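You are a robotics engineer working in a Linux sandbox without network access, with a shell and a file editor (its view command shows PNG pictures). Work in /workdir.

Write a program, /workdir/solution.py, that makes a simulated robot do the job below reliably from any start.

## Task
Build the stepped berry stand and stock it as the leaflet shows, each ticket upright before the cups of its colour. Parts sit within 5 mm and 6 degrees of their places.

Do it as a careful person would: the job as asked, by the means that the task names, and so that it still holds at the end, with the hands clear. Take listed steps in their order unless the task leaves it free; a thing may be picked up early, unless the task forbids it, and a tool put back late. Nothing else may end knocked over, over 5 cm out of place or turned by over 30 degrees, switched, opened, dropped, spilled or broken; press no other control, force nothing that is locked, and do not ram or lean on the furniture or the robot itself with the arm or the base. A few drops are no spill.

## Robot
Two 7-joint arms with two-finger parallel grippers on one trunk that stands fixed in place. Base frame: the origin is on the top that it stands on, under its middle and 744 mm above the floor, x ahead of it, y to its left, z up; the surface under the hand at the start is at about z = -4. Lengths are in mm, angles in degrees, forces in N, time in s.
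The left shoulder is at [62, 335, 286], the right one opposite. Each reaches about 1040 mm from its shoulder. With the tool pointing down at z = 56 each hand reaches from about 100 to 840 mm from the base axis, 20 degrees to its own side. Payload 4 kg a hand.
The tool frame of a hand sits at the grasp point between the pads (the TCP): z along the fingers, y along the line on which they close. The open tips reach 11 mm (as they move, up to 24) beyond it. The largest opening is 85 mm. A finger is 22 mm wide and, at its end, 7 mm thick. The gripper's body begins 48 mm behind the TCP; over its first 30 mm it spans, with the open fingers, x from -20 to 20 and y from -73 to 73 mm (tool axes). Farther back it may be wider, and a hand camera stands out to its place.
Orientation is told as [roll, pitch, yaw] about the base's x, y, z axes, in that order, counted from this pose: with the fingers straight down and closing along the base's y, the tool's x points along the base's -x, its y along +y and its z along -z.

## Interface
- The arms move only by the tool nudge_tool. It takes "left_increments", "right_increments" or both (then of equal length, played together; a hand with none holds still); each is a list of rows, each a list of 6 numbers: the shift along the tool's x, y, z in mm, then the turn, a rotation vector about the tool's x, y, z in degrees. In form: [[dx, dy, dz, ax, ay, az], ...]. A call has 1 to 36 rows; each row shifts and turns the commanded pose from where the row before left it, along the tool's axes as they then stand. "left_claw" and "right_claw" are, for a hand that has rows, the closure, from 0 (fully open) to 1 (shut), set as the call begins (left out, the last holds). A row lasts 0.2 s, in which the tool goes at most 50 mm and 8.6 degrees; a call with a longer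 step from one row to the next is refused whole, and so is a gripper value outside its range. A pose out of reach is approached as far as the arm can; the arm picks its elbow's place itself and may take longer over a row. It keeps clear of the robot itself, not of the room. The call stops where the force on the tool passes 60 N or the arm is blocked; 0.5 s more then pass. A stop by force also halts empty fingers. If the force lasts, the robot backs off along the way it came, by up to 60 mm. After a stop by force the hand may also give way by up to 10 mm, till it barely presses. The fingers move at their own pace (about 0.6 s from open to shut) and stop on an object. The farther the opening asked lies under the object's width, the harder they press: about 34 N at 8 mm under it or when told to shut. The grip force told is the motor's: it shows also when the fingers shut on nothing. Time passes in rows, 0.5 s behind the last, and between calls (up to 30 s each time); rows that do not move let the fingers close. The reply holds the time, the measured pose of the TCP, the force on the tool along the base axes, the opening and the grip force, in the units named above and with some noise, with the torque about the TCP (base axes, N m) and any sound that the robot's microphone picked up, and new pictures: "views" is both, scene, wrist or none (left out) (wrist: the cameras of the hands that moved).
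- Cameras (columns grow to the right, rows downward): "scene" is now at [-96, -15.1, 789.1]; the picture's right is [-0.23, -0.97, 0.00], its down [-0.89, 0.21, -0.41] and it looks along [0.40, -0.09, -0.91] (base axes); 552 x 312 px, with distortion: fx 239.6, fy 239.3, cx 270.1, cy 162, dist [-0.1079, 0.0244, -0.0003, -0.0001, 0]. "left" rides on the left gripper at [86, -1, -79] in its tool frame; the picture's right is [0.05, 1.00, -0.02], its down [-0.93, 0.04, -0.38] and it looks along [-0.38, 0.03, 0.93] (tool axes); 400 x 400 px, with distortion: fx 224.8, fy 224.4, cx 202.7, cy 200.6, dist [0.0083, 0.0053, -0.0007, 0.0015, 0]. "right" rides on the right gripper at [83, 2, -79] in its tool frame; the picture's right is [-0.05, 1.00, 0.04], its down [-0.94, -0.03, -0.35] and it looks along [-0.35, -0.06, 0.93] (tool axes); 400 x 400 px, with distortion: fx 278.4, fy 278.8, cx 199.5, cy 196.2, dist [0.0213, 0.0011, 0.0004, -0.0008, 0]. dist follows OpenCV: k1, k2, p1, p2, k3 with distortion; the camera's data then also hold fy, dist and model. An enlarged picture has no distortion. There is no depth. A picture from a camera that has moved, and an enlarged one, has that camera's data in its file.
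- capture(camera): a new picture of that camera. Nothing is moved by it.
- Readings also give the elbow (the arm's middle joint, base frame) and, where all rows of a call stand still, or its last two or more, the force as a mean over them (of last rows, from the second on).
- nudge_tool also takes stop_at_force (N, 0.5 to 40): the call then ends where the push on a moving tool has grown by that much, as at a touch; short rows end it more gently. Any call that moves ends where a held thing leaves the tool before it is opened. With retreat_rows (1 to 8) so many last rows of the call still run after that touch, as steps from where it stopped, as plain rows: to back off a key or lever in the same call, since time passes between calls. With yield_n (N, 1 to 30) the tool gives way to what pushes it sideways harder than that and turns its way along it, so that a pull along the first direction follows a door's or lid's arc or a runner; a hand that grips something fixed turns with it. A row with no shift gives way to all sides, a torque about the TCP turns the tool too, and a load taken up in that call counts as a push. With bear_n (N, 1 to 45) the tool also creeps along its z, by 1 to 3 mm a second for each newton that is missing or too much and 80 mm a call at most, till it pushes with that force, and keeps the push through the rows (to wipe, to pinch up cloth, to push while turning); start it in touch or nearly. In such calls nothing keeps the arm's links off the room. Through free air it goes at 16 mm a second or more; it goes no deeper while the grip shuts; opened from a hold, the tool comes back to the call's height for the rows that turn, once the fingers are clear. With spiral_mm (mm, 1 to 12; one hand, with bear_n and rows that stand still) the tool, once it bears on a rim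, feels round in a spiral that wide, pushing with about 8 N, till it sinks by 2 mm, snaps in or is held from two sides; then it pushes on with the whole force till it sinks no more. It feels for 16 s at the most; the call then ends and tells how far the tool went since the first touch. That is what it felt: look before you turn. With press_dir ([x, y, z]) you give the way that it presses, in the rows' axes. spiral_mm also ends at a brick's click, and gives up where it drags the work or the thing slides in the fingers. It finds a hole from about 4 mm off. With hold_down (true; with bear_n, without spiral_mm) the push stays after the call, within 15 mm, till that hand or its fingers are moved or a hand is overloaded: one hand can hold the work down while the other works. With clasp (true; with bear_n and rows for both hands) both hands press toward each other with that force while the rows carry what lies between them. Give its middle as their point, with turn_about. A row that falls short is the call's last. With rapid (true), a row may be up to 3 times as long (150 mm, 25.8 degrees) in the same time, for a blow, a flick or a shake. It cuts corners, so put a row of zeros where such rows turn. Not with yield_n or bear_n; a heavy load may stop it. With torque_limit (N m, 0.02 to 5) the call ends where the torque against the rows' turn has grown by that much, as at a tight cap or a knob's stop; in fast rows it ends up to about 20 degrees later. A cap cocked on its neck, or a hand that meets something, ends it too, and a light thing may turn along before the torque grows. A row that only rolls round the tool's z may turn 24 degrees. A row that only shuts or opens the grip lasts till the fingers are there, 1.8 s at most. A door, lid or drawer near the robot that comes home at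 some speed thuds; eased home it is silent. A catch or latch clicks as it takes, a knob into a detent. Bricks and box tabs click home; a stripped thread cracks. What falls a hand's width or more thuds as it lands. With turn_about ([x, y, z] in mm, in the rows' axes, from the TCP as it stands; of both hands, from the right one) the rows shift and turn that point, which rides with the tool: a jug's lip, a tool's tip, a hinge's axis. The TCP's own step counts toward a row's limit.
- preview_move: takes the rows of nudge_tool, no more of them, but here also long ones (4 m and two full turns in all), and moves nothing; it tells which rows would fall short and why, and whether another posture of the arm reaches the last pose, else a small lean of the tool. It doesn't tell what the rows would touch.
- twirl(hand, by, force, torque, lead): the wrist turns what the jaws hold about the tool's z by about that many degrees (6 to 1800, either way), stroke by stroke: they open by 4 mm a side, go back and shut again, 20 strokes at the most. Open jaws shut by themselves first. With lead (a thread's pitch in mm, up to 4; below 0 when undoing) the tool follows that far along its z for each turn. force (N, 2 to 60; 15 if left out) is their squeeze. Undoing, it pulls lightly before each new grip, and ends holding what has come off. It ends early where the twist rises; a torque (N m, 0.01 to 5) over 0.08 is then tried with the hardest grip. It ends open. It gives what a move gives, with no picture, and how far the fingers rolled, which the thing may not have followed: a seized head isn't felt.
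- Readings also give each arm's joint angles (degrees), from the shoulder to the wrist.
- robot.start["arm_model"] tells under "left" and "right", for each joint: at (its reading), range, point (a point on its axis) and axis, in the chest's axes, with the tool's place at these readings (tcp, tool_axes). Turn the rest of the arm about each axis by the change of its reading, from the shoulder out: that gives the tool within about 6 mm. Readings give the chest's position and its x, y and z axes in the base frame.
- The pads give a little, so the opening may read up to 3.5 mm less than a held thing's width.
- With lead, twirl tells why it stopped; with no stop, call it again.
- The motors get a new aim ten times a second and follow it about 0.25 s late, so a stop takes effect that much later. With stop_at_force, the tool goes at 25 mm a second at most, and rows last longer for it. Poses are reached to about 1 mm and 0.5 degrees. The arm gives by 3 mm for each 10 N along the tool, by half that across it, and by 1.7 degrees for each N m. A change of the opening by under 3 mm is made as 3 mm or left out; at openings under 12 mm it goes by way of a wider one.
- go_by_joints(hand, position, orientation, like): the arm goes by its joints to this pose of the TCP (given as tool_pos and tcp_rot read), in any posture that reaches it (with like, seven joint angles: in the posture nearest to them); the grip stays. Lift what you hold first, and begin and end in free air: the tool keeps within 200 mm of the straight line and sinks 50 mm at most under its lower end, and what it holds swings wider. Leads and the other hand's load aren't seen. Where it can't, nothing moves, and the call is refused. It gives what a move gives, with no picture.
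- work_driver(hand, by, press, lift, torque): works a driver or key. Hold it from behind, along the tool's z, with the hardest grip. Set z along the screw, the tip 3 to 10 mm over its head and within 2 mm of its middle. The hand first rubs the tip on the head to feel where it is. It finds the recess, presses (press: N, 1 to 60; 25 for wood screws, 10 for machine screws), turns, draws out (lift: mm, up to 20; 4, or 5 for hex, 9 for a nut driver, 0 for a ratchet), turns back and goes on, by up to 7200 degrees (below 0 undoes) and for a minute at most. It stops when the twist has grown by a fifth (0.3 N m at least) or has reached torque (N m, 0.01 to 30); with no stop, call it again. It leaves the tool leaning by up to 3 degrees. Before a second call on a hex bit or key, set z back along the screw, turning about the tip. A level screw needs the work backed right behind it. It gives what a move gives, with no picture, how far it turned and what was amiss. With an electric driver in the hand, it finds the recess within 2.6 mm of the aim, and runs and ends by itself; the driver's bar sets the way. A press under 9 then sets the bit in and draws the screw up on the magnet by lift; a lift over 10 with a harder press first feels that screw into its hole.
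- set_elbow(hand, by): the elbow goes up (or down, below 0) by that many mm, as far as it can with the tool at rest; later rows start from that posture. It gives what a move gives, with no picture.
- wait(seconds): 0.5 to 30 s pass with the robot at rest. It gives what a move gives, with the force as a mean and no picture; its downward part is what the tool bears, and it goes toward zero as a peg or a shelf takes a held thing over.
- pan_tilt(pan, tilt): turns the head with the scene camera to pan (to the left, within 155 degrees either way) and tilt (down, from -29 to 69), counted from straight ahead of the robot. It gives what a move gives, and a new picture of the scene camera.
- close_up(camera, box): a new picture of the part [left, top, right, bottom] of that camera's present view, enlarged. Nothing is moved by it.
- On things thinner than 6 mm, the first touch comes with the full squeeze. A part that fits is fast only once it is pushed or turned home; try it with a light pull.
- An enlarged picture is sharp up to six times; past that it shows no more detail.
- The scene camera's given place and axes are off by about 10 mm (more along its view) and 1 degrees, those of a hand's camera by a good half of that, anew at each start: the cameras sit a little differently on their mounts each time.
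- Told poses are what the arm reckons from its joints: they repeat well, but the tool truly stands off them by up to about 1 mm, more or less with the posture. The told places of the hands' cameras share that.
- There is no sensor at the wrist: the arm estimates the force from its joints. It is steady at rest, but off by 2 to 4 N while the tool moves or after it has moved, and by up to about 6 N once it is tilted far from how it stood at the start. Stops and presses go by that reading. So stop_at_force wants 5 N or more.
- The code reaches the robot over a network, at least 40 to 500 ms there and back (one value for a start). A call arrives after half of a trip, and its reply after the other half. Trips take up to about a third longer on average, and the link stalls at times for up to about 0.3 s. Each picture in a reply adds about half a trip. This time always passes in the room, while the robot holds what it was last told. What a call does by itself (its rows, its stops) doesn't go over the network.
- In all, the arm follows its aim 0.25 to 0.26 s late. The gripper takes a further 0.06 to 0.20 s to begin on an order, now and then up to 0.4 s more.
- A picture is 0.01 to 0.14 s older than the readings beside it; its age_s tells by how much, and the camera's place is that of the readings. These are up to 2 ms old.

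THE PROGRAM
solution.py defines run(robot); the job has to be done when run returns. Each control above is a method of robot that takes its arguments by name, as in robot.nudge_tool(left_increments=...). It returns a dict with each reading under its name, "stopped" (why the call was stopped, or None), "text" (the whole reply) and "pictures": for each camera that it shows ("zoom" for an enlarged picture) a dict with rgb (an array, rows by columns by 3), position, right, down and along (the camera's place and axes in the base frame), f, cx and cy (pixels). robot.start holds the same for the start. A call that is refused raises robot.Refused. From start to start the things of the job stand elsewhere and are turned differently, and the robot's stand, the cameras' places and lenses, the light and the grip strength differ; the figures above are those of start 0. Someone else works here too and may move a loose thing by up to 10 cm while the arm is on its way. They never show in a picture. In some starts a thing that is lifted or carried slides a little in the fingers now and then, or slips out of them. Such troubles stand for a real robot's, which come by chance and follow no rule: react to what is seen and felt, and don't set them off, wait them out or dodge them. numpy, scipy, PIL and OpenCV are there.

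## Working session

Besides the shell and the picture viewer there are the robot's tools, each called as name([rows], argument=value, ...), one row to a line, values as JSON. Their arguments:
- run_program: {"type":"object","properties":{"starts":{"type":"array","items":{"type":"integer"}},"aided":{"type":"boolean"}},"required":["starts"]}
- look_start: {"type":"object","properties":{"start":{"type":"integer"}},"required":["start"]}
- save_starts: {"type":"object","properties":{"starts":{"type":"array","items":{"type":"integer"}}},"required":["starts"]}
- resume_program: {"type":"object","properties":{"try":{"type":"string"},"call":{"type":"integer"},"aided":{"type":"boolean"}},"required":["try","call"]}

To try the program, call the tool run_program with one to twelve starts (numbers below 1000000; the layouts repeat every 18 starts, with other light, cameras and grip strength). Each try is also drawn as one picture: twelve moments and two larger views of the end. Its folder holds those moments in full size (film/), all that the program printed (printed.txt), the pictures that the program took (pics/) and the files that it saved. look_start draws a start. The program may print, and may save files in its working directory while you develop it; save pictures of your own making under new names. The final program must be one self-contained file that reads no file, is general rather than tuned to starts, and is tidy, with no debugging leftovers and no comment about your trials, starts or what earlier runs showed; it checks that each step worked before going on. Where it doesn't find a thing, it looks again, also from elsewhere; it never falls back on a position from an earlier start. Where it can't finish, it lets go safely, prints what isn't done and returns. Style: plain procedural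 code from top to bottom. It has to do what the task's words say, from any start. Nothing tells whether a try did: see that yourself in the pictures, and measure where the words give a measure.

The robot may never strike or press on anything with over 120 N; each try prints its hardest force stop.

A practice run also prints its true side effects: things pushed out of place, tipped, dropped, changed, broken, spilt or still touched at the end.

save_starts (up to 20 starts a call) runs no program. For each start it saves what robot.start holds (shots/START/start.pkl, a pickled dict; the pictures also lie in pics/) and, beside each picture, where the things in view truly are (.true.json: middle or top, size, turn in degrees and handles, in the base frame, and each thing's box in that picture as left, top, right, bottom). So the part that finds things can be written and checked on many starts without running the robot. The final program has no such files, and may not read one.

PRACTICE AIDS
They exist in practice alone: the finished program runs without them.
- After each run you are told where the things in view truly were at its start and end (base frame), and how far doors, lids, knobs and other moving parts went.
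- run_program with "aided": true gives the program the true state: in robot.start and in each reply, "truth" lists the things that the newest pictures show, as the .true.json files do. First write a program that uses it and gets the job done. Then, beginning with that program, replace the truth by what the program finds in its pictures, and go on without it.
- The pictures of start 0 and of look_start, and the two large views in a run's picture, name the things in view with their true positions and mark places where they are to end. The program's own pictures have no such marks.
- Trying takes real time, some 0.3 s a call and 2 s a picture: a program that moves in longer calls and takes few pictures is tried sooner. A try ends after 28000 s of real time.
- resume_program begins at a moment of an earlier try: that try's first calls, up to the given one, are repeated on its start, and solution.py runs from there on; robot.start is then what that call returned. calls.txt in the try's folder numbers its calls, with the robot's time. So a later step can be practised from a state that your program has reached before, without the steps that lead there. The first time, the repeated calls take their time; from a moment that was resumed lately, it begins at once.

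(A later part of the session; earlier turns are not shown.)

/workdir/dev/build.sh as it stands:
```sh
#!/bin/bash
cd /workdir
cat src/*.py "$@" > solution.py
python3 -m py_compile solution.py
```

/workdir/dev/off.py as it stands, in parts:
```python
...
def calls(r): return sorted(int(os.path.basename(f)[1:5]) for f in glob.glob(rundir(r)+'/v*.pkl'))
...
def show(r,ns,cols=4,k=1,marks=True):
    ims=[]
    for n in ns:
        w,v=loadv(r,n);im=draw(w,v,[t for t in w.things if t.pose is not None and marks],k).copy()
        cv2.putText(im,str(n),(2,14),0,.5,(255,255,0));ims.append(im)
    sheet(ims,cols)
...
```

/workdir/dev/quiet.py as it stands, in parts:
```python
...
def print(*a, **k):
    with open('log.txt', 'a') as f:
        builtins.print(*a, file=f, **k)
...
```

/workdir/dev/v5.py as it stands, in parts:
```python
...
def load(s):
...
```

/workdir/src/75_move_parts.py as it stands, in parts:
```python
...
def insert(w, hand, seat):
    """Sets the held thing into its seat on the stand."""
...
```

```bash
cd /workdir && cat src/70_plan.py src/75_move_parts.py src/80_world.py; cat dev/off.py dev/x_truth.py
```

```text
# ---------------------------------------------------------------- planning a transfer

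def new_grip(point, width, depth, spin, lean, cost):
    """A way to hold a thing: the pads close on the point, and their tips reach the depth beyond it."""
    pose = shift(*point) @ turn(Z, spin) @ turn(Y, lean) @ DOWN @ shift(z=depth - tip_reach(width))
    return SimpleNamespace(pose=pose, width=width, cost=cost + (lean / 16) ** 2)


def grips(w, thing):
    """The ways to hold the thing, cheapest first."""
    s, leans = w.scale, np.array([0, 12, -12, 24, -24, 36, -36, 48, -48])
    if thing.kind == "cup":
        found = [new_grip(s * (CUP.rim - 1) * Z, 2 * s * CUP.rim_radius, 13, 0, lean, 0) for lean in leans]
    elif thing.kind == "side":
        found = [new_grip(s * np.array([6, 0, z]), s * SIDE.thickness, 14, spin, lean, (z - 50) / 20 + spin / 60)
                 for z in (50, 56) for spin in (0, 180) for lean in leans[:5]]
    elif thing.kind == "tread":
        found = [new_grip([x, 0, 2.5 + 11 * abs(np.sin(np.radians(lean)))], s * TREAD.width, 0, 0, lean, abs(x) / 10 + abs(lean) / 12)
                 for x in (0, 25, -25) for lean in leans[:7]]
    else:
        # A ticket is held by its faces, near the end that is farther from the camera, so that the knuckles pass between the cups.
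        found = [new_grip([x * s, 0, s * TICKET.height - 5], s * TICKET.thickness, 7, 0, lean, abs(x - 17) / 10)
                 for x in (17, 22, 8, -17) for lean in leans[:7]]
    body = moved(thing.blocks, np.eye(4), s)
    fitting = []
    for grip in found:
        balls = beads(hand_blocks(grip.width)[:5], 8)
        if clearance(apply(grip.pose, balls[:, :3])[None], balls[:, 3], body)[0] > 3:
            fitting.append(grip)
    return sorted(fitting, key=lambda grip: grip.cost)


def likenesses(thing):
    """Turns that leave the thing looking the same."""
    return turn(Z, {"cup": np.arange(0, 360, 10), "side": [0]}.get(thing.kind, [0, 180]))


def best_approach(w, hand, thing, tools, opening, picking):
    """Cost, tool pose and first posture of the best of several ways to pick or place the thing."""
    balls = beads(hand_blocks(opening), 6)
    lowered = SimpleNamespace(**{**vars(w), "table": w.table - 12})
    back, up = tools @ shift(z=-HOVER if picking else -60), shift(z=LIFT) @ tools
    room = np.where((apply(tools, balls[:, :3])[..., 2] - balls[:, 3]).min(1) > w.table, 200.0, 0.0)
    for poses in (tools, tools @ shift(z=-15), tools @ shift(z=-35), tools @ shift(z=-60), back, shift(z=LIFT / 2) @ tools, up):
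        alive = room > 1
        room[alive] = np.minimum(room[alive], hand_room(lowered, hand, poses[alive], balls, [thing]))
    alive = room > 1
    if not alive.any():
        return np.inf, None, None
    joints, cost = best_postures(w, hand, np.stack([back, tools, up] if picking else [up, tools, back], 1)[alive], [thing])
    cost += 6 * np.maximum(1 - room[alive] / 12, 0) ** 2 + (joints[:, 6] / 200) ** 2
    return cost.min(), tools[alive][cost.argmin()], joints[cost.argmin()]


def with_parked(w, hand):
    """The world as it will be once that arm is out of the way."""
    return SimpleNamespace(**{**vars(w), "reading": {**w.reading, hand + "_joint angles": PARKED}})


def plan_transfer(w, thing, target):
    """The hand and grip that take the thing to the target most easily, or None."""
    best = None
    for grip in grips(w, thing):
        for hand in sorted(HANDS, key=lambda hand: length(w.arms[hand].shoulder - thing.pose[:3, 3])):
            limit = best.cost if best else np.inf
            cost = grip.cost + 0.5 * (np.abs(joints_of(w, other_hand(hand)) - PARKED).max() > 10)
            world = with_parked(w, other_hand(hand))
            if cost < limit:
                effort, tool, joints = best_approach(world, hand, thing, thing.pose @ likenesses(thing) @ grip.pose, grip.width + SPARE, True)
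                cost += effort
            if cost < limit:
                cost += best_approach(world, hand, thing, target @ likenesses(thing) @ grip.pose, grip.width + SLACK, False)[0]
            if cost < limit:
                best = SimpleNamespace(hand=hand, grip=grip, cost=cost, tool=tool, joints=joints)
    return best


# ---------------------------------------------------------------- picking and placing

def seated(w):
    return [thing for thing in w.things if thing.seat is not None]


def set_stand(w, pose):
    w.plinth.pose = pose
    for thing in seated(w):
        thing.pose = pose @ thing.seat


def check_stand(w, view):
    """Updates the place of the plinth and of all that sits on it."""
    pose, support = refine(w, [view], w.plinth, w.plinth.pose, [3, 3, 0.5, 0.01, 0.01, 1], [12, 8, 5, 3, 2, 2], riders=seated(w))
    print("  stand", d6(w.plinth.pose, pose)[[0, 1, 2, 5]], round(support, 2))  # DEV
    if support < 0.5:
        w.stand_lost = True
        raise Trouble("the stand is not where it was")
    set_stand(w, shift(*pose[:2, 3], w.table) @ turn(Z, yaw_of(pose)))


def check_loose(w, view, thing):
    """Updates the place of a thing that is about to be taken."""
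    before = thing.pose
    pose, trust = locate(w, view, thing, [3, 3, 0.5, 0.1, 0.1, 0.01 if thing.kind == "cup" and tilt_of(before) < 10 else 2])
    print("  loose", pose is not None and d6(before, pose)[[0, 1, 2, 5]], round(trust, 2))  # DEV
    if trust > TRUST[thing.kind]:
        thing.pose = pose
    elif not find_upright(w, view, thing, (before[:3, 3], 130)):
        thing.pose = None
    if thing.pose is None or gap(before, thing.pose)[0] > 6:
        raise Trouble(f"the {thing.name} is not where it was")


def check_neighbours(w, view, thing):
    """Updates the places of the loose things round about, as far as the view shows them well."""
    for other in w.things[1:]:
        if other is thing or other.pose is None or other.seat is not None:
            continue
        spots = apply(sized(other.pose, w.scale), other.spots)
        shown = open_to(w, view, spots) & ~hidden(spots, eye_of(w, view), part_blocks(w, [other]), 0)
        if shown.mean() > 0.8 and length(spots - thing.pose[:3, 3]).min() < 180:
            pose, trust = best_match(w, view, other, [other.pose], [4, 4, 0.1, 0.1, 0.1, 2])
            if trust > TRUST[other.kind]:
                other.pose = pose
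            elif find_upright(w, view, other, (other.pose[:3, 3], 130)):
                raise Trouble(f"the {other.name} has been moved")


def check_hold(w, hand, view):
    """Updates how the thing sits in the fingers."""
    thing, tool = w.held[hand], tool_of(w, hand)
    pose, trust = locate(w, view, thing, [3, 0.8, 3, 0.4, 4, 0.4], tool)
    print("  held", pose is not None and d6(tool, pose @ inverse(w.hold[hand])), round(trust, 2), w.reading[hand + "_width"], w.reading[hand + "_grip_force"])  # DEV
    if not gripping(w, hand):
        raise Trouble(f"the {thing.name} slipped out")
    if trust > 0.45:
        thing.pose, w.hold[hand] = pose, inverse(tool) @ pose


def gripping(w, hand):
    thing = w.held[hand]
    return w.reading[hand + "_width"] > w.width[hand] - SQUEEZE[thing.kind] + 1 and w.reading[hand + "_grip_force"] > 2.5


def let_go(w, hand):
    """Opens the fingers a little, draws them back and opens them fully."""
    set_fingers(w, hand, w.width[hand] + SLACK)
    w.held[hand] = None
    glide(w, hand, tool_of(w, hand) @ shift(z=-60), 12)
    set_fingers(w, hand, 85)


def pick(w, thing, plan):
    hand, width = plan.hand, plan.grip.width
    grip = inverse(thing.pose) @ plan.tool
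    travel(w, other_hand(hand), PARKED)
    travel(w, hand, plan.joints)
    view = snap(w, hand)
    check_loose(w, view, thing)
    check_neighbours(w, view, thing)
    try:
        glide(w, hand, thing.pose @ grip @ shift(z=-55), 10, width + SPARE)
        for short in (24, 0):
            check_loose(w, snap(w, hand), thing)
            if feel(w, hand, thing.pose @ grip @ shift(z=-short), 5):
                raise Trouble(f"the fingers met something beside the {thing.name}")
        check_loose(w, snap(w, hand), thing)
        w.width[hand] = width
        found = set_fingers(w, hand, width - SQUEEZE[thing.kind])
        w.held[hand], w.hold[hand] = thing, inverse(tool_of(w, hand)) @ thing.pose
        print("  grip", round(found - width, 1), w.reading[hand + "_grip_force"])  # DEV
        if found > width + 2.5 or not gripping(w, hand):
            let_go(w, hand)
            raise Trouble(f"the fingers did not get hold of the {thing.name}")
    except Trouble:
        glide(w, hand, plan.tool @ shift(z=-HOVER), 12)
        raise
    thing.sunk = 0
    glide(w, hand, shift(z=LIFT) @ tool_of(w, hand), 8)
    check_hold(w, hand, snap(w, hand))


def carry_over(w, hand, target):
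    """Takes the held thing above the target; returns the target turned the way in which the thing arrives."""
    thing = w.held[hand]
    tools = shift(z=LET_GO[thing.kind]) @ target @ likenesses(thing) @ inverse(w.hold[hand])
    cost, tool, joints = best_approach(w, hand, thing, tools, w.width[hand] + SLACK, False)
    if not np.isfinite(cost):
        raise Trouble(f"the {thing.name} cannot be set down as it is held")
    travel(w, hand, joints)
    return shift(z=-LET_GO[thing.kind]) @ tool @ w.hold[hand]


def misfit(thing, pose, target):
    """Distance and angle from the target; a cup may be turned about its axis."""
    distance, angle = gap(pose, target)
    return distance, tilt_of(inverse(target) @ pose) if thing.kind == "cup" else angle


def insert(w, hand, seat):
    """Sets the held thing into its seat on the stand."""
    thing = w.held[hand]
    seat = inverse(w.plinth.pose) @ carry_over(w, hand, w.plinth.pose @ seat)
    entry = ENTRY[thing.kind] * w.scale

    def tool_for(x, y, z):
        return w.plinth.pose @ seat @ shift(x, y, z) @ inverse(w.hold[hand])

    def look():
        view = snap(w, hand)
        check_hold(w, hand, view)
        check_stand(w, view)

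    look()
    for x, y in ((0, 0), (0, 0), (0, 0.8), (0, -0.8), (1.3, 0), (-1.3, 0), (1.1, 1.1), (-1.1, -1.1), (1.1, -1.1), (-1.1, 1.1)):
        glide(w, hand, tool_for(x, y, entry + 10), 8)
        look()
        for height in (6, 3):
            glide(w, hand, tool_for(x, y, entry + height), 4)
        feel(w, hand, tool_for(x, y, LET_GO[thing.kind] - 1), 2.5)
        check_hold(w, hand, snap(w, hand))
        distance, angle = misfit(thing, thing.pose, w.plinth.pose @ seat @ shift(z=LET_GO[thing.kind]))
        print("  in", d6(w.plinth.pose @ seat, thing.pose))  # DEV
        if distance < 3.5 and angle < (4 if thing.colour else 2):
            let_go(w, hand)
            thing.seat, thing.pose = seat, w.plinth.pose @ seat
            return
        glide(w, hand, shift(z=8) @ tool_of(w, hand), 4)
    raise Trouble(f"the {thing.name} did not go into its seat")


def check_seat(w, views, thing):
    """Makes sure that a part sits where it belongs."""
    pose, support = refine(w, views, thing, thing.pose, [2, 2, 2, 2, 2, 2], [8, 5, 3, 2, 2])
    distance, angle = misfit(thing, pose, thing.pose)
    print("  seat", thing.name, d6(thing.pose, pose), round(support, 2))  # DEV
    if support < 0.5 or distance > 4 or angle > 5:
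        thing.seat, thing.pose = None, pose if support > 0.6 else None
        raise Trouble(f"the {thing.name} is not in its seat")


def new_world(robot):
    start = robot.start
    cameras = HANDS + ("scene",)
    w = SimpleNamespace(robot=robot, reading=start, arms={hand: read_arm(start, hand) for hand in HANDS},
                        head=camera_pose(start["pictures"]["scene"]), correction={c: np.zeros(7) for c in cameras},
                        balance={c: np.ones(3) for c in cameras}, held=dict.fromkeys(HANDS), hold={}, width={}, room={},
                        table=-4.0, scale=1.0, stand_lost=False, random=np.random.default_rng(0))
    w.mount = {hand: inverse(tool_of(w, hand)) @ camera_pose(start["pictures"][hand]) for hand in HANDS}
    w.plinth = new_thing("plinth")
    w.things = [w.plinth] + [new_thing(kind) for kind in 3 * ["tread"] + 2 * ["side"]]
    w.things += [new_thing(kind, colour=colour) for kind in 3 * ["cup"] + ["ticket"] for colour in COLOURS]
    return w


def leaflet_steps(w):
    """Names of the parts and their seats on the plinth, in the leaflet's order."""
    p = PLINTH
    rows = [(p.groove_y + (i - 1) * SIDE.run, p.groove_floor + SIDE.low + i * SIDE.rise) for i in range(3)]
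    steps = [("side", (i * p.groove_x, p.groove_y, p.groove_floor), 90) for i in (-1, 1)]
    steps += [("tread", (0, y, z), 0) for y, z in rows]
    steps += [(f"{colour} cup", (i * TREAD.pitch, y, z + TREAD.pocket_floor), 0)
              for i, colour in enumerate(w.columns, -1) for y, z in rows]
    steps += [(f"{colour} ticket", (i * p.pitch, p.rail_y, p.slot_floor), 0) for i, colour in enumerate(w.columns, -1)]
    return [(name, shift(*w.scale * np.array(place)) @ turn(Z, yaw)) for name, place, yaw in steps]


def open_steps(w):
    return [(name, seat) for name, seat in leaflet_steps(w) if not any(gap(seat, thing.seat)[0] < 1 for thing in seated(w))]


def do_step(w, name, seat):
    holding = [hand for hand in HANDS if w.held[hand]]
    if not holding:
        loose = [thing for thing in w.things if thing.name == name and thing.seat is None and thing.pose is not None]
        target = w.plinth.pose @ seat @ shift(z=LET_GO[name.split()[-1]])
        plans = [(plan, thing) for thing in loose if (plan := plan_transfer(w, thing, target))]
        if not plans:
            raise Trouble(f"no {name} can be taken to its seat")
        plan, thing = min(plans, key=lambda pair: pair[0].cost)
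        print(name, plan.hand, "cost", round(plan.cost, 1), "lean", round(180 - tilt_of(plan.tool)), thing.pose[:3, 3])  # DEV
        pick(w, thing, plan)
        holding = [plan.hand]
    thing = w.held[holding[0]]
    insert(w, holding[0], seat)
    view = snap(w, holding[0])
    check_stand(w, view)
    check_seat(w, [view], thing)


def recover(w):
    """Gets the hands clear and finds again whatever has gone astray."""
    for hand in HANDS:
        if w.held[hand] and not gripping(w, hand):
            w.held[hand].pose, w.held[hand] = None, None
            snap(w, hand); print("LOST", [t for t in TRUTH.get("last", []) if t["tilt"]])  # DEV
        back_off(w, hand)
        if not w.held[hand]:
            set_fingers(w, hand, 85)
    if w.stand_lost or any(thing.pose is None for thing in w.things):
        for hand in HANDS:
            travel(w, hand, PARKED)
        view = panorama(w)
        if w.stand_lost and find_upright(w, view, w.plinth, (w.plinth.pose[:3, 3], 130)):
            set_stand(w, w.plinth.pose)
        w.stand_lost = False
        print("missing", find_missing(w, view))


def run(robot):
    w = new_world(robot)
    survey(w)
    failures = 0
    while open_steps(w) and failures < 3:
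        checkpoint(w)  # DEV
        try:
            if failures:
                recover(w)
            do_step(w, *open_steps(w)[0])
            failures = 0
        except Trouble as trouble:
            print(f"TROUBLE: {trouble}.")
            failures += 1
    print("open", [name for name, _ in open_steps(w)])
    for hand in HANDS:
        travel(w, hand, PARKED)
    panorama(w)
import sys,pickle;sys.path.insert(0,'/workdir')
import solution as S
from solution import *
np.set_printoptions(precision=2,suppress=True,linewidth=200)
def world(st):
    return SimpleNamespace(reading=st,arms={h:read_arm(st,h) for h in HANDS},correction={c:np.zeros(7) for c in HANDS+('scene',)},scale=1.0,things=[])
def mkview(w,p):
    P=shift(*p['position']);P[:3,:3]=Rotation.from_matrix(np.array([p['right'],p['down'],p['along']]).T).as_matrix()
    w.reading=p['read']
    return SimpleNamespace(camera=p['cam'],pose=P,focal=p['f'],middle=np.array([p['cx'],p['cy']]),image=p['rgb'].astype(np.float32),robot=np.vstack([arm_blocks(w,h) for h in HANDS]+[mast_blocks()]))
def draw(w,v,things,k=2):
    im=cv2.resize(np.clip(v.image,0,255).astype(np.uint8),None,fx=k,fy=k,interpolation=cv2.INTER_CUBIC)
    for t in things:
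        e=visible_edges(w,v,t,t.pose)
        for u in project(lens_of(w,v)@sized(t.pose,w.scale),e[:,:3]):
            cv2.circle(im,tuple(int(round(x)) for x in ((u+.5)*k-.5)*8),7,(0,255,255),-1,cv2.LINE_AA,3)
    return im
def sheet(ims,cols,out='/workdir/pics/a.png'):
    h=max(i.shape[0] for i in ims);wd=max(i.shape[1] for i in ims)
    W=np.zeros((h*((len(ims)+cols-1)//cols),wd*cols,3),np.uint8)
    for i,im in enumerate(ims): W[i//cols*h:i//cols*h+im.shape[0],i%cols*wd:i%cols*wd+im.shape[1]]=im
    cv2.imwrite(out,W[...,::-1])
COL={'cran':'red','blue':'blue','goos':'green'}
def from_truth(t):
    k=t['name'].split()[-1]
    return new_thing(k,shift(*t['centre'][:2],t['foot_top_z'][0])@turn(Z,t['yaw']),COL.get(t['name'][:4]))
def flat(x): return twist([x[0],x[1],x[2],0,0,x[3]])
import glob,os,time
def rundir(r): return sorted(glob.glob(f'/workdir/runs/{r}*'))[-1]
def calls(r): return sorted(int(os.path.basename(f)[1:5]) for f in glob.glob(rundir(r)+'/v*.pkl'))
_shape={}
def loadv(r,n):
    v,d=pickle.load(open(rundir(r)+'/v%04d.pkl'%n,'rb'))
    v=SimpleNamespace(**v);v.image=cv2.imdecode(v.image,1).astype(np.float32);w=SimpleNamespace(**d)
    for t in w.things:
        if t.name not in _shape: _shape[t.name]=new_thing(t.kind,None,t.colour)
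        for k in('edges','spots','core','blocks'): setattr(t,k,getattr(_shape[t.name],k))
    w.plinth=w.things[0];w.held={h:None if i is None else w.things[i] for h,i in w.held.items()}
    for h in HANDS:
        if w.held[h]: w.held[h].pose=tool_of(w,h)@w.hold[h]
    return w,v
def show(r,ns,cols=4,k=1,marks=True):
    ims=[]
    for n in ns:
        w,v=loadv(r,n);im=draw(w,v,[t for t in w.things if t.pose is not None and marks],k).copy()
        cv2.putText(im,str(n),(2,14),0,.5,(255,255,0));ims.append(im)
    sheet(ims,cols)
import builtins; print = S.print = builtins.print
COL={'cran':'red','blue':'blue','goos':'green'}
def from_truth(t):
    k=t['name'].split()[-1]
    return new_thing(k,shift(*t['centre'][:2],t['foot_top_z'][0])@turn(Z,t['yaw']),COL.get(t['name'][:4]))
def truth_world(robot):
    w = new_world(robot)
    tr = robot.start['truth']
    w.things = [from_truth(t) for t in tr]
    w.plinth = w.things[0]
    w.table = w.plinth.pose[2, 3]
    w.scale = max(tr[0]['size']) / 288
    w.room['x'] = block([560, -900, 0], [900, 900, 280])
    return w
def true_of(w, hand, thing):
    tr = call(w, 'capture', camera=hand)['truth']
    return min((t for t in tr if t['name'].endswith(thing.kind)), key=lambda t: length(np.array(t['centre'][:2]) - thing.pose[:2, 3]))
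```

```bash
cd /workdir && ls runs/011_start1 | grep -v pkl; ls runs/011_start1/film; cat dev/x_cup.py; grep -v "^  \(stand\|held\|loose\)" runs/011_start1/log.txt | cut -c1-200 | head -90
```

```text
calls.txt
film
film.png
log.txt
pics
printed.txt
solution.py
00_0s.png
01_26s.png
02_48s.png
03_75s.png
04_94s.png
05_126s.png
06_151s.png
07_190s.png
08_225s.png
09_281s.png
10_334s.png
11_407s.png
def run(robot):
    w = truth_world(robot)
    cups = [t for t in w.things if t.kind == 'cup' and t.pose[0, 3] < 470]
    w.room['y'] = block([-500, min(t.pose[1, 3] for t in w.things) - 110, 0], [900, -1500, 1280])
    for a in w.arms.values(): a.limits[3, 1] = 134
    def sf(hand, o):
        return nudge(w, hand, np.zeros((1, 6)), o)
    travel(w, 'left', PARKED)
    i = 0
    hand = 'right'
    for thing in cups:
        try:
            g = grips(w, thing)[0]
            g = new_grip(w.scale * (CUP.rim - 1) * Z, g.width, 20, 0, 0, 0)
            c, tool, joints = best_approach(w, hand, thing, thing.pose @ likenesses(thing) @ g.pose, g.width + SPARE, True)
            if tool is None or i >= 1: continue
            travel(w, hand, joints)
            glide(w, hand, tool @ shift(z=-50), 10, g.width + SPARE)
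            t = true_of(w, hand, thing)
            if length(tool[:2, 3] - t['centre'][:2]) < 3 and not feel(w, hand, tool, 5):
                print('CUP', hand, round(g.width, 1), t['name'], t['centre'])
                for by, force, lead in ((-6, 2, -1), (6, 2, -1), (-6, 3, -4), (-30, 3, -4), (-400, 3, -1), (-6, 3, -0.1)):
                    c0 = w.reading['clock']
                    r = call(w, 'twirl', hand=hand, by=by, force=force, lead=lead)
                    print('  ', by, force, lead, 't %.1f' % (r['clock'] - c0), round(r[hand + '_width'] - g.width, 1), r[hand + '_grip_force'], d6(tool, tool_of(w, hand)), [l for l in r['text'].split('\n') if not l.startswith(('left', 'right', 'chest', 'head', 'clock'))])
                    r = nudge(w, hand, [[0, 0, -4, 0, 0, 0]] * 3)
                    print('      up', round(r[hand + '_width'] - g.width, 1), r[hand + '_grip_force'], true_of(w, hand, thing)['centre'])
                    glide(w, hand, shift(z=tool[2, 3] - tool_of(w, hand)[2, 3]) @ tool_of(w, hand), 8)
                    sf(hand, g.width + 6)
                    glide(w, hand, tool, 8)
                i += 1
            sf(hand, g.width + SPARE)
            glide(w, hand, tool @ shift(z=-HOVER), 20)
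        except Trouble as t:
            print('T', t)
calibrated {'left': array([ 2.47, -2.3 ,  4.9 , -0.41, -0.07,  0.4 , -0.04]), 'right': array([-4.44,  3.78,  2.87, -0.21, -0.23, -0.27,  0.09]), 'scene': array([ 2.21, -0.4 ,  4.53, -0.07, -0.11, -0.0
leaflet ['red', 'blue', 'green'] [22 21] [np.float64(35.19344815340909), np.float64(39.19806463068182), np.float64(32.97931463068182)]
  tread 1.0  tread 0.97  tread 0.96  side 0.95  side 0.96  red cup 0.93  green cup 0.91  blue cup 0.88  red cup 0.91  green cup 0.88  blue cup 0.87  red cup 0.0  green cup 0.84  blue cup 0.81  red tic
== call 66 clock 117.0 cpu 19
side left cost 4.4 lean 0 [504.52 114.28  -4.19]
  grip -0.1 62.6
  in [ 0.44  0.6   2.87  0.22 -1.99 -0.1 ]
   [96] nudge_tool stopped: stopped in row 9 (left hand): the force on the tool changed by as much as was asked; the c
  in [-0.82 -0.57  2.65  0.01  1.83  0.19]
  seat side [ 0.07 -0.44 -0.1  -0.39  0.58 -0.2 ] 0.99
== call 101 clock 164.6 cpu 22
side left cost 0.1 lean 0 [458.55 111.7   -4.25]
  grip -0.1 61.8
  in [-0.19 -0.12  0.64 -0.12 -0.49 -0.02]
  seat side [-0.38 -0.1  -0.04 -0.09  0.62 -0.  ] 0.96
== call 126 clock 195.8 cpu 23
tread left cost 0.3 lean 0 [365.1  200.86  -8.11]
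  grip 0.0 93.8
  in [-0.09  0.95 -0.38  0.22  0.02  0.13]
  seat tread [-0.26  0.22 -0.14 -0.1   0.01  0.1 ] 0.92
== call 153 clock 234.5 cpu 25
tread right cost 0.5 lean 0 [131.15 143.66  -8.04]
  grip 0.0 93.5
  in [ 0.26 -0.91 -0.34 -0.11  0.04  0.09]
  seat tread [ 0.15 -0.16 -0.59  0.01  0.16  0.01] 0.95
== call 181 clock 273.5 cpu 26
tread right cost 0.1 lean 0 [269.41 124.47  -8.15]
  grip 0.4 94.3
  in [-0.05 -0.14 -0.22 -0.13 -0.01 -0.06]
  seat tread [-0.04 -0.01 -0.43 -0.1   0.09 -0.07] 0.93
== call 206 clock 308.3 cpu 27
red cup right cost 1.0 lean 12 [ 227.17 -595.4    -8.24]
  grip -3.7 4.4
  in [-0.37 -0.22  0.    0.05  0.6  -0.37]
  seat red cup [-0.19 -0.52 -0.18  0.25  0.03 -0.  ] 0.18
TROUBLE: the red cup is not in its seat.
== call 232 clock 346.0 cpu 32
  red cup 0.5missing ['red cup']
red cup left cost 0.6 lean 12 [ 539.73 -188.89   -8.24]
   [256] nudge_tool stopped: stopped in row 3 (left hand): the held thing left the tool; the commanded pose is now the 
  grip -4.1 0.0
TROUBLE: the fingers did not get hold of the red cup.
== call 260 clock 378.4 cpu 36
  red cup 0.46missing ['red cup']
red cup left cost 0.6 lean 12 [ 540.36 -189.64   -7.47]
  red cup 0.46TROUBLE: the red cup is not where it was.
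open ['red cup', 'red cup', 'red cup', 'blue cup', 'blue cup', 'blue cup', 'green cup', 'green cup', 'green cup', 'red ticket', 'blue ticket', 'green ticket']
```

View /workdir/start0/pics/000_scene.png

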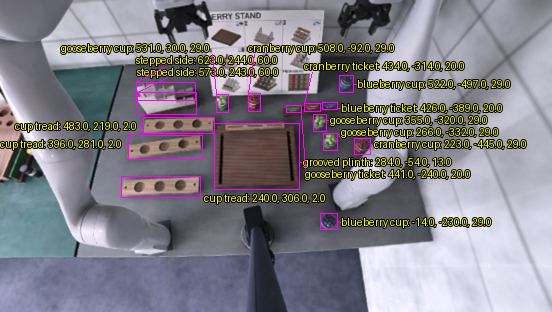

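View /workdir/runs/011_start6/film.png

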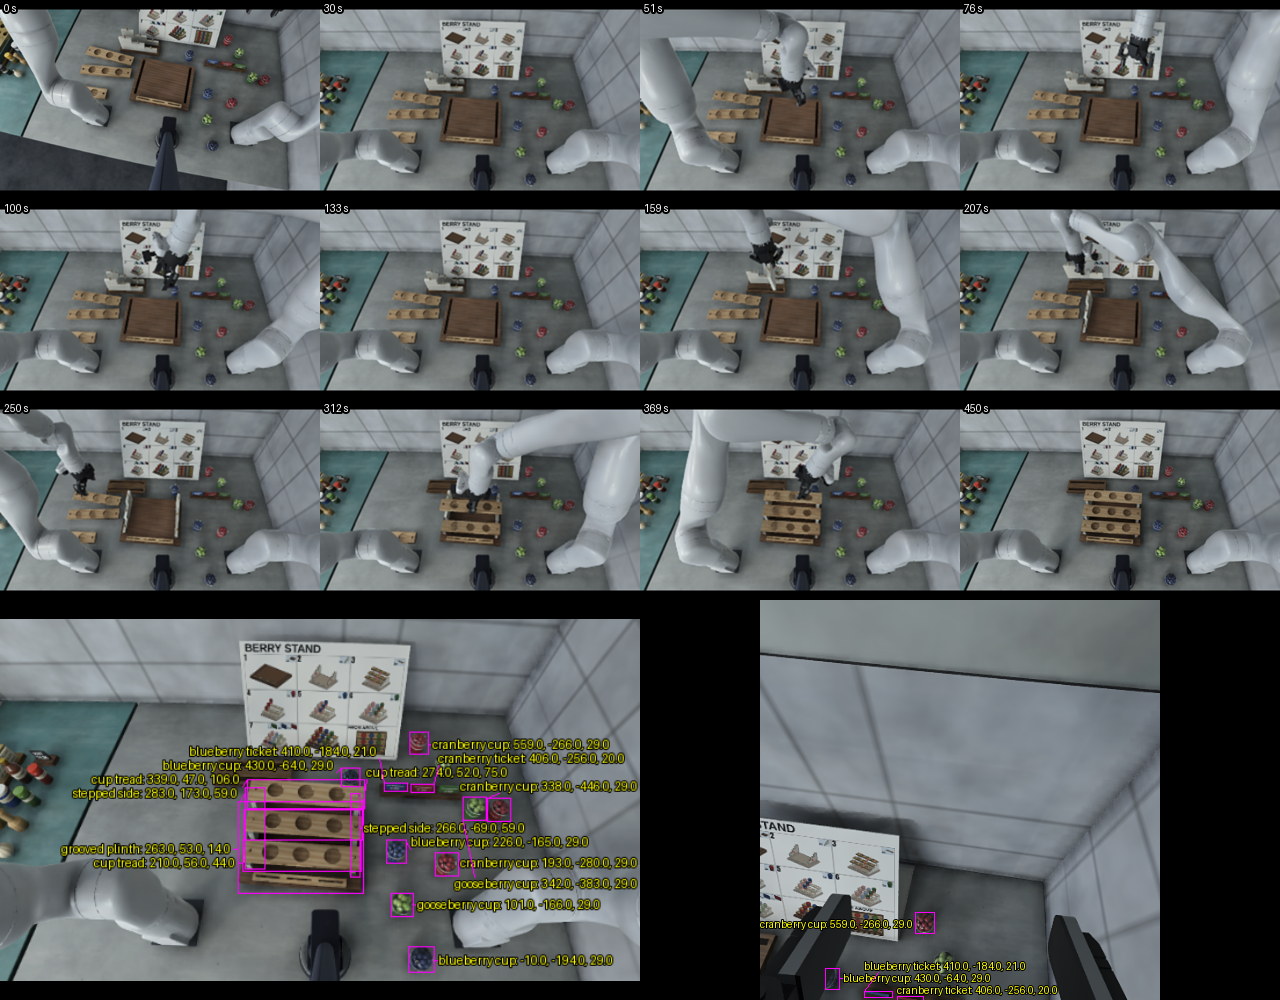

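```bash
cd /workdir && cat runs/011_start6/printed.txt | cut -c1-1500 | head -40; python3 - <<'E'
import json
t=json.load(open('shots/0/pics/000_scene.true.json'))
print(t if isinstance(t,dict) else t[:2])
E
for s in 0 3 4 5 6; do echo == $s; grep -v "^  \(stand\|held\|loose\|tread\)\|^==\|^calib" runs/011_start$s/log.txt | cut -c1-150 | tail -n +18 | head -50; done
```

```text
{'time_s': 0.0, 'things': [{'name': 'grooved plinth', 'centre': [284.0, -54.0, 13.0], 'size': [295.0, 246.0, 35.0], 'yaw': 79.0, 'tilt': 0, 'foot_top_z': [-4.0, 30.0], 'box': [214, 123, 299, 189]}, {'name': 'stepped side', 'centre': [573.0, 243.0, 60.0], 'size': [201.0, 12.0, 120.0], 'yaw': 91.0, 'tilt': 0, 'foot_top_z': [0.0, 120.0], 'box': [137, 92, 196, 114]}, {'name': 'stepped side', 'centre': [623.0, 244.0, 60.0], 'size': [201.0, 12.0, 120.0], 'yaw': 91.0, 'tilt': 0, 'foot_top_z': [0.0, 120.0], 'box': [136, 82, 195, 100]}, {'name': 'cup tread', 'centre': [240.0, 306.0, 2.0], 'size': [281.0, 55.0, 13.0], 'yaw': -100.0, 'tilt': 0, 'foot_top_z': [-4.0, 9.0], 'box': [121, 176, 200, 197]}, {'name': 'cup tread', 'centre': [396.0, 281.0, 2.0], 'size': [281.0, 55.0, 13.0], 'yaw': -94.0, 'tilt': 0, 'foot_top_z': [-4.0, 9.0], 'box': [128, 135, 202, 159]}, {'name': 'cup tread', 'centre': [483.0, 219.0, 2.0], 'size': [281.0, 55.0, 13.0], 'yaw': -101.0, 'tilt': 0, 'foot_top_z': [-4.0, 9.0], 'box': [143, 117, 214, 133]}, {'name': 'cranberry cup', 'centre': [508.0, -92.0, 29.0], 'size': [48.0, 48.0, 67.0], 'yaw': -59.0, 'tilt': 0, 'foot_top_z': [-4.0, 63.0], 'box': [248, 93, 260, 111]}, {'name': 'cranberry cup', 'centre': [223.0, -445.0, 29.0], 'size': [48.0, 48.0, 67.0], 'yaw': -78.0, 'tilt': 0, 'foot_top_z': [-4.0, 63.0], 'box': [354, 138, 370, 154]}, {'name': 'cranberry ticket', 'centre': [434.0, -314.0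, 20.0], 'size': [57.0, 4.0, 41.0], 'yaw': -96.0, 'tilt': 0, 'foot_top_z': [0.0, 40.0], 'box': [304, 103, 320, 111]}, {'name': 'blueberry cup', 'centre': [-14.0, -230.0, 29.0], 'size': [48.0, 48.0, 67.0], 'yaw': 25.0, 'tilt': 0, 'foot_top_z': [-4.0, 63.0], 'box': [320, 213, 337, 229]}, {'name': 'blueberry cup', 'centre': [522.0, -497.0, 29.0], 'size': [48.0, 48.0, 67.0], 'yaw': 37.0, 'tilt': 0, 'foot_top_z': [-4.0, 63.0], 'box': [339, 75, 353, 92]}, {'name': 'blueberry ticket', 'centre': [426.0, -389.0, 20.0], 'size': [57.0, 4.0, 41.0], 'yaw': 84.0, 'tilt': 0, 'foot_top_z': [0.0, 40.0], 'box': [322, 102, 337, 109]}, {'name': 'gooseberry cup', 'centre': [355.0, -320.0, 29.0], 'size': [48.0, 48.0, 67.0], 'yaw': 167.0, 'tilt': 0, 'foot_top_z': [-4.0, 63.0], 'box': [313, 114, 326, 131]}, {'name': 'gooseberry cup', 'centre': [266.0, -332.0, 29.0], 'size': [48.0, 48.0, 67.0], 'yaw': 93.0, 'tilt': 0, 'foot_top_z': [-4.0, 63.0], 'box': [323, 133, 337, 150]}, {'name': 'gooseberry cup', 'centre': [531.0, 30.0, 29.0], 'size': [48.0, 48.0, 67.0], 'yaw': 74.0, 'tilt': 0, 'foot_top_z': [-4.0, 63.0], 'box': [216, 94, 228, 112]}, {'name': 'gooseberry ticket', 'centre': [441.0, -240.0, 20.0], 'size': [57.0, 4.0, 41.0], 'yaw': 84.0, 'tilt': 0, 'foot_top_z': [0.0, 40.0], 'box': [286, 105, 301, 112]}]}
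== 0
== 3
== 4
== 5
== 6
tread left cost 6.1 lean 24 [170.07 455.59  -2.63]
  grip 0.4 73.7
  in [-0.43  0.09 -0.42  0.09 -0.25 -0.16]
  seat tread [ 0.18  0.12 -0.44  0.1  -0.15 -0.1 ] 0.94
red cup left cost 0.6 lean 12 [ 194.67 -277.04   -2.68]
  grip -3.9 4.3
TROUBLE: the fingers did not get hold of the red cup.
red cup left cost 0.6 lean 12 [ 194.52 -278.43   -3.61]
  grip -5.2 4.7
TROUBLE: the fingers did not get hold of the red cup.
red cup left cost 0.6 lean 12 [ 193.08 -278.96   -3.48]
  grip -4.4 2.3
TROUBLE: the fingers did not get hold of the red cup.
open ['red cup', 'red cup', 'red cup', 'blue cup', 'blue cup', 'blue cup', 'green cup', 'green cup', 'green cup', 'red ticket', 'blue ticket', 'green 
```

```bash
cd /workdir && for s in 0 3 4 5; do echo == $s; grep -v "^  \(tread\)\|^==\|^calib" runs/011_start$s/log.txt | cut -c1-130 | head -42; done; cat runs/011_start6/printed.txt | head
```

```text
== 0
leaflet ['red', 'blue', 'green'] [22 21] [np.float64(42.20472301136363), np.float64(36.77565696022727), np.float64(32.585671164772
side left cost 2.7 lean 0 [624.52 245.91  -0.42]
  loose [-2.63  3.03 -0.1   0.2 ] 0.7
  loose [ 0.1  -0.51 -0.02 -0.14] 0.71
  loose [-0.03 -0.06 -0.   -0.21] 0.61
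  side 0.42TROUBLE: the side is not where it was.
  side 0.88missing []
side left cost 1.5 lean 0 [624.53 245.99  -0.42]
  loose [-2.84  2.68 -0.1   0.15] 0.77
  side 0.67  loose [ 0.52 -0.03 -0.03 -0.07] 0.72
  loose [-0.43 -0.25  0.   -0.17] 0.63
  side 0.48TROUBLE: the side is not where it was.
  side 0.89missing []
side left cost 1.5 lean 0 [624.51 246.    -0.43]
  loose [-2.46  2.83 -0.12  0.2 ] 0.69
  side 0.35TROUBLE: the side is not where it was.
open ['side', 'side', 'tread', 'tread', 'tread', 'red cup', 'red cup', 'red cup', 'blue cup', 'blue cup', 'blue cup', 'green cup',
== 3
leaflet ['red', 'blue', 'green'] [22 22] [np.float64(44.82421875), np.float64(40.54243607954545), np.float64(35.10600142045455)]
side right cost 2.3 lean 0 [585.07  67.16  -0.32]
  loose [-0.76  1.19 -0.06  0.07] 0.86
  loose [ 0.34 -0.13 -0.08 -0.01] 0.85
  loose [ 0.19 -0.22 -0.04 -0.04] 0.64
  side 0.65TROUBLE: the side is not where it was.
  side 0.91missing []
side right cost 2.0 lean 0 [585.05  67.13  -0.32]
  loose [-0.82  1.17  0.06  0.08] 0.89
  loose [ 0.55 -0.31 -0.08 -0.03] 0.77
  loose [-0.19  0.09 -0.02 -0.08] 0.64
  side 0.46TROUBLE: the side is not where it was.
  side 0.91missing []
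side right cost 2.0 lean 0 [585.04  67.04  -0.31]
  loose [ 2.13  1.29 -0.1   0.14] 0.9
  loose [-2.44 -0.38 -0.11 -0.09] 0.79
  loose [ 0.16  0.03 -0.02 -0.09] 0.64
  side 0.65TROUBLE: the side is not where it was.
open ['side', 'side', 'tread', 'tread', 'tread', 'red cup', 'red cup', 'red cup', 'blue cup', 'blue cup', 'blue cup', 'green cup',
== 4
leaflet ['red', 'blue', 'green'] [22 21] [np.float64(42.55442116477273), np.float64(42.23153409090909), np.float64(32.432528409090
side left cost 2.8 lean 0 [535.91 289.29  -3.7 ]
  loose [ 0.15 -1.59 -0.06  0.26] 0.97
  loose [ 0.16 -0.11  0.05 -0.1 ] 0.95
  loose [ 0.16  0.07 -0.02 -0.03] 0.88
  loose [-0.64 -0.27 -0.04 -0.04] 0.83
  grip -0.0 25.7
  held [-0.43  1.69  0.25  0.14  0.56  0.01] 0.91 12.5 25.6
  held [ 0.07 -0.46  0.76  0.15 -0.24 -0.  ] 0.94 12.5 26.1
  stand [ 1.63  0.79  0.03 -0.02] 0.29
TROUBLE: the stand is not where it was.
  plinth 0.96missing []
  held [-1.64  0.22  2.34  0.07  1.17 -0.03] 0.96 12.5 25.8
  stand [-0.4   0.37  0.01 -0.09] 0.47
TROUBLE: the stand is not where it was.
  plinth 0.96missing []
  held [-4.91 -0.43 10.98 -0.13  5.62  0.16] 0.95 12.5 25.4
  stand [-0.36  0.34  0.01 -0.11] 0.49
TROUBLE: the stand is not where it was.
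open ['side', 'side', 'tread', 'tread', 'tread', 'red cup', 'red cup', 'red cup', 'blue cup', 'blue cup', 'blue cup', 'green cup',
== 5
leaflet ['red', 'blue', 'green'] [21 22] [np.float64(38.94176136363637), np.float64(42.892578125), np.float64(36.70445667613637)]
side left cost 4.6 lean 0 [482.1  386.27   3.36]
  loose [ 0.46  1.26 -0.03  0.32] 0.88
  side 0.36  loose [-0.2   0.02 -0.02 -0.01] 0.86
  loose [ 0.06  0.04  0.   -0.07] 0.81
  loose [ 0.13 -0.3  -0.08 -0.01] 0.69
  side 0.5TROUBLE: the side is not where it was.
  side 0.92missing []
side left cost 4.6 lean 0 [482.16 386.29   3.36]
  loose [ 0.3   1.28 -0.05  0.3 ] 0.89
  side 0.54  loose [ 0.13  0.05 -0.02 -0.01] 0.87
  loose [-0.05 -0.24 -0.01 -0.08] 0.8
  loose [ 0.03  0.17 -0.03 -0.02] 0.7
  side 0.5TROUBLE: the side is not where it was.
  side 0.95missing []
side left cost 4.5 lean 0 [482.16 386.23   3.36]
  loose [ 0.35  1.16 -0.04  0.32] 0.88
  side 0.55  loose [ 0.08 -0.07 -0.   -0.04] 0.87
  loose [-0.08  0.09  0.   -0.05] 0.81
  loose [-0.24  0.12 -0.07 -0.  ] 0.69
  side 0.5TROUBLE: the side is not where it was.
open ['side', 'side', 'tread', 'tread', 'tread', 'red cup', 'red cup', 'red cup', 'blue cup', 'blue cup', 'blue cup', 'green cup',
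```

```bash
cd /workdir && dev/build.sh dev/quiet.py && cat > /tmp/a.py <<'E'
import sys;sys.path.insert(0,'dev')
from off import *
print(calls('011_start1'))
show('011_start1',[n for n in calls('011_start1') if 206<n<233],4,1)
E
python3 /tmp/a.py
```

```text
[6, 7, 8, 9, 10, 11, 12, 13, 14, 18, 21, 24, 27, 30, 33, 36, 42, 45, 48, 51, 54, 57, 60, 63, 66, 71, 73, 75, 77, 80, 84, 86, 90, 93, 97, 101, 104, 106, 108, 110, 113, 116, 118, 122, 126, 130, 132, 134, 136, 139, 143, 145, 149, 153, 158, 160, 162, 164, 167, 171, 173, 177, 181, 184, 186, 188, 190, 193, 196, 198, 202, 206, 209, 211, 213, 215, 218, 222, 224, 228, 232, 238, 239, 240, 241, 242, 243, 244, 245, 246, 249, 251, 253, 255, 266, 267, 268, 269, 270, 271, 272, 273, 274, 277, 279, 283, 284, 285, 286, 287, 288, 289, 290, 291]
```

View /workdir/pics/a.png

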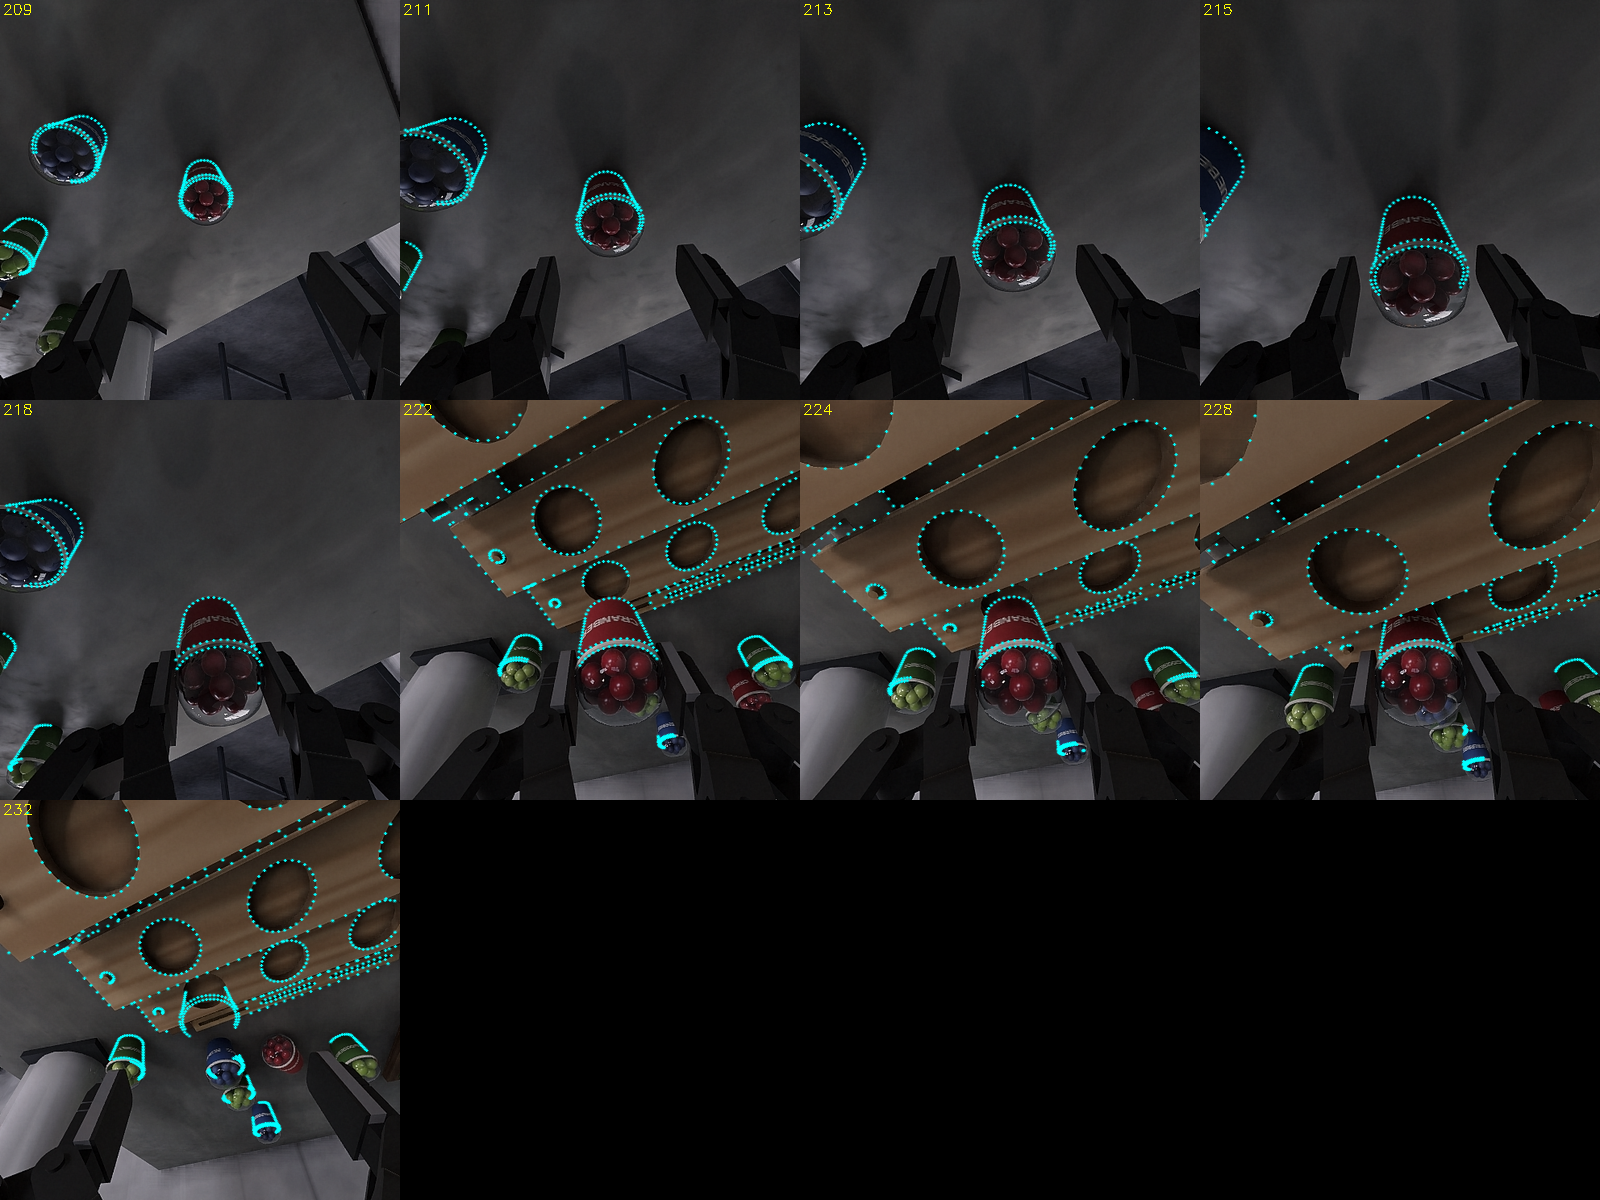

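```bash
cd /workdir && grep -h "refused\|no clear\|blocked" runs/01[2-8]*/log.txt | cut -c1-330 | sort | uniq -c; grep -l refused runs/01[2-8]*/log.txt; grep -n -i -B2 "refus" runs/013_start6/calls.txt | cut -c1-400 | head -20; head -8 runs/013_start6/calls.txt | cut -c1-400; cat dev/p1.py
```

```text
      1    -400 3 -1 t 8.3 -29.8 74.6 [   2.52    0.79   -5.16   -0.17   -1.32 -158.09] ['the right upper arm leant on something, up to 59 N', 'hardest press of base, trunk or arm so far: 56 N', 'stops so far: 3', 'stopped: the arm was blocked (upper arm on something outside); the commanded pose is now the measured one', 'fingers rolled
      1    -400 3 -1 t 9.3 -27.8 74.7 [ -1.73   1.74  -1.06   0.08  -0.6  167.7 ] ['the right upper arm leant on something, up to 25 N', 'stops so far: 1', 'stopped: the arm was blocked (upper arm on something outside); the commanded pose is now the measured one', 'fingers rolled: -172.0', 'strokes: 2']
      1    [10] nudge_tool stopped: stopped in row 7 (right hand): the arm was blocked (upper arm on something outside); the c
      1    [10] nudge_tool stopped: stopped in row 8 (right hand): the arm was blocked (upper arm on something outside); the c
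      1    [141] twirl stopped: the arm was blocked (upper arm on something outside); the commanded pose is now the measur
      1    [33] twirl stopped: the arm was blocked (upper arm on something outside); the commanded pose is now the measur
      1    [38] nudge_tool stopped: stopped in row 3 (right hand): the arm was blocked (upper arm on something outside); the c
      1    [39] nudge_tool stopped: stopped in row 4 (right hand): the arm was blocked (upper arm on something outside); the c
      1    [40] go_by_joints stopped: stopped (right hand): the arm was blocked (upper arm on something outside); the commanded 
      1    [41] go_by_joints stopped: stopped (right hand): the arm was blocked (upper arm on something outside); the commanded 
      1    [42] go_by_joints stopped: stopped (right hand): the arm was blocked (upper arm on something outside); the commanded 
      1    [43] go_by_joints stopped: stopped (right hand): the arm was blocked (upper arm on something outside); the commanded 
      9 T go_by_joints was refused: it found no way there; nothing moved
      3 T no clear way for the left arm
      1 T no clear way for the right arm
      4 T stopped (right hand): the arm was blocked (upper arm on something outside); the commanded pose is now the measured one
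      1 T stopped in row 3 (right hand): the arm was blocked (upper arm on something outside); the commanded pose is now the measured one
      1 T stopped in row 4 (right hand): the arm was blocked (upper arm on something outside); the commanded pose is now the measured one
      1 T stopped in row 7 (right hand): the arm was blocked (upper arm on something outside); the commanded pose is now the measured one
      1 T stopped in row 8 (right hand): the arm was blocked (upper arm on something outside); the commanded pose is now the measured one
runs/012_start6/log.txt
runs/013_start6/log.txt
runs/016_start3/log.txt
runs/017_start3/log.txt
runs/018_start3/log.txt
runs/018_start6/log.txt
1 1.8 s nudge_tool
2 3.4 s nudge_tool
3 5.0 s nudge_tool
4 6.8 s nudge_tool
5 14.6 s go_by_joints
6 15.7 s wait
7 27.2 s go_by_joints
8 28.3 s wait
import sys;sys.path.insert(0,'/workdir/dev')
from off import *
from builtins import print
w=SimpleNamespace(**pickle.load(open(rundir('010')+'/w0052.pkl','rb')))
for t in w.things: t.blocks=new_thing(t.kind,None,t.colour).blocks
for name,seat in leaflet_steps(w):
    th=[t for t in w.things if t.name==name and t.seat is None and t.pose is not None][0]
    tg=w.plinth.pose@seat@shift(z=LET_GO[th.kind]);t=time.time();p=plan_transfer(w,th,tg)
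    W=with_parked(w,other_hand(p.hand));c,tool,j=best_approach(W,p.hand,th,tg@likenesses(th)@p.grip.pose,p.grip.width+SLACK,False)
    print(name,round(time.time()-t,1),p.hand,round(p.cost,1),round(180-tilt_of(p.tool)),p.grip.pose[:3,3],'room',hand_room(W,p.hand,tool[None],beads(hand_blocks(p.grip.width+SLACK),6),[th]))
    th.seat=seat;th.pose=w.plinth.pose@seat
```

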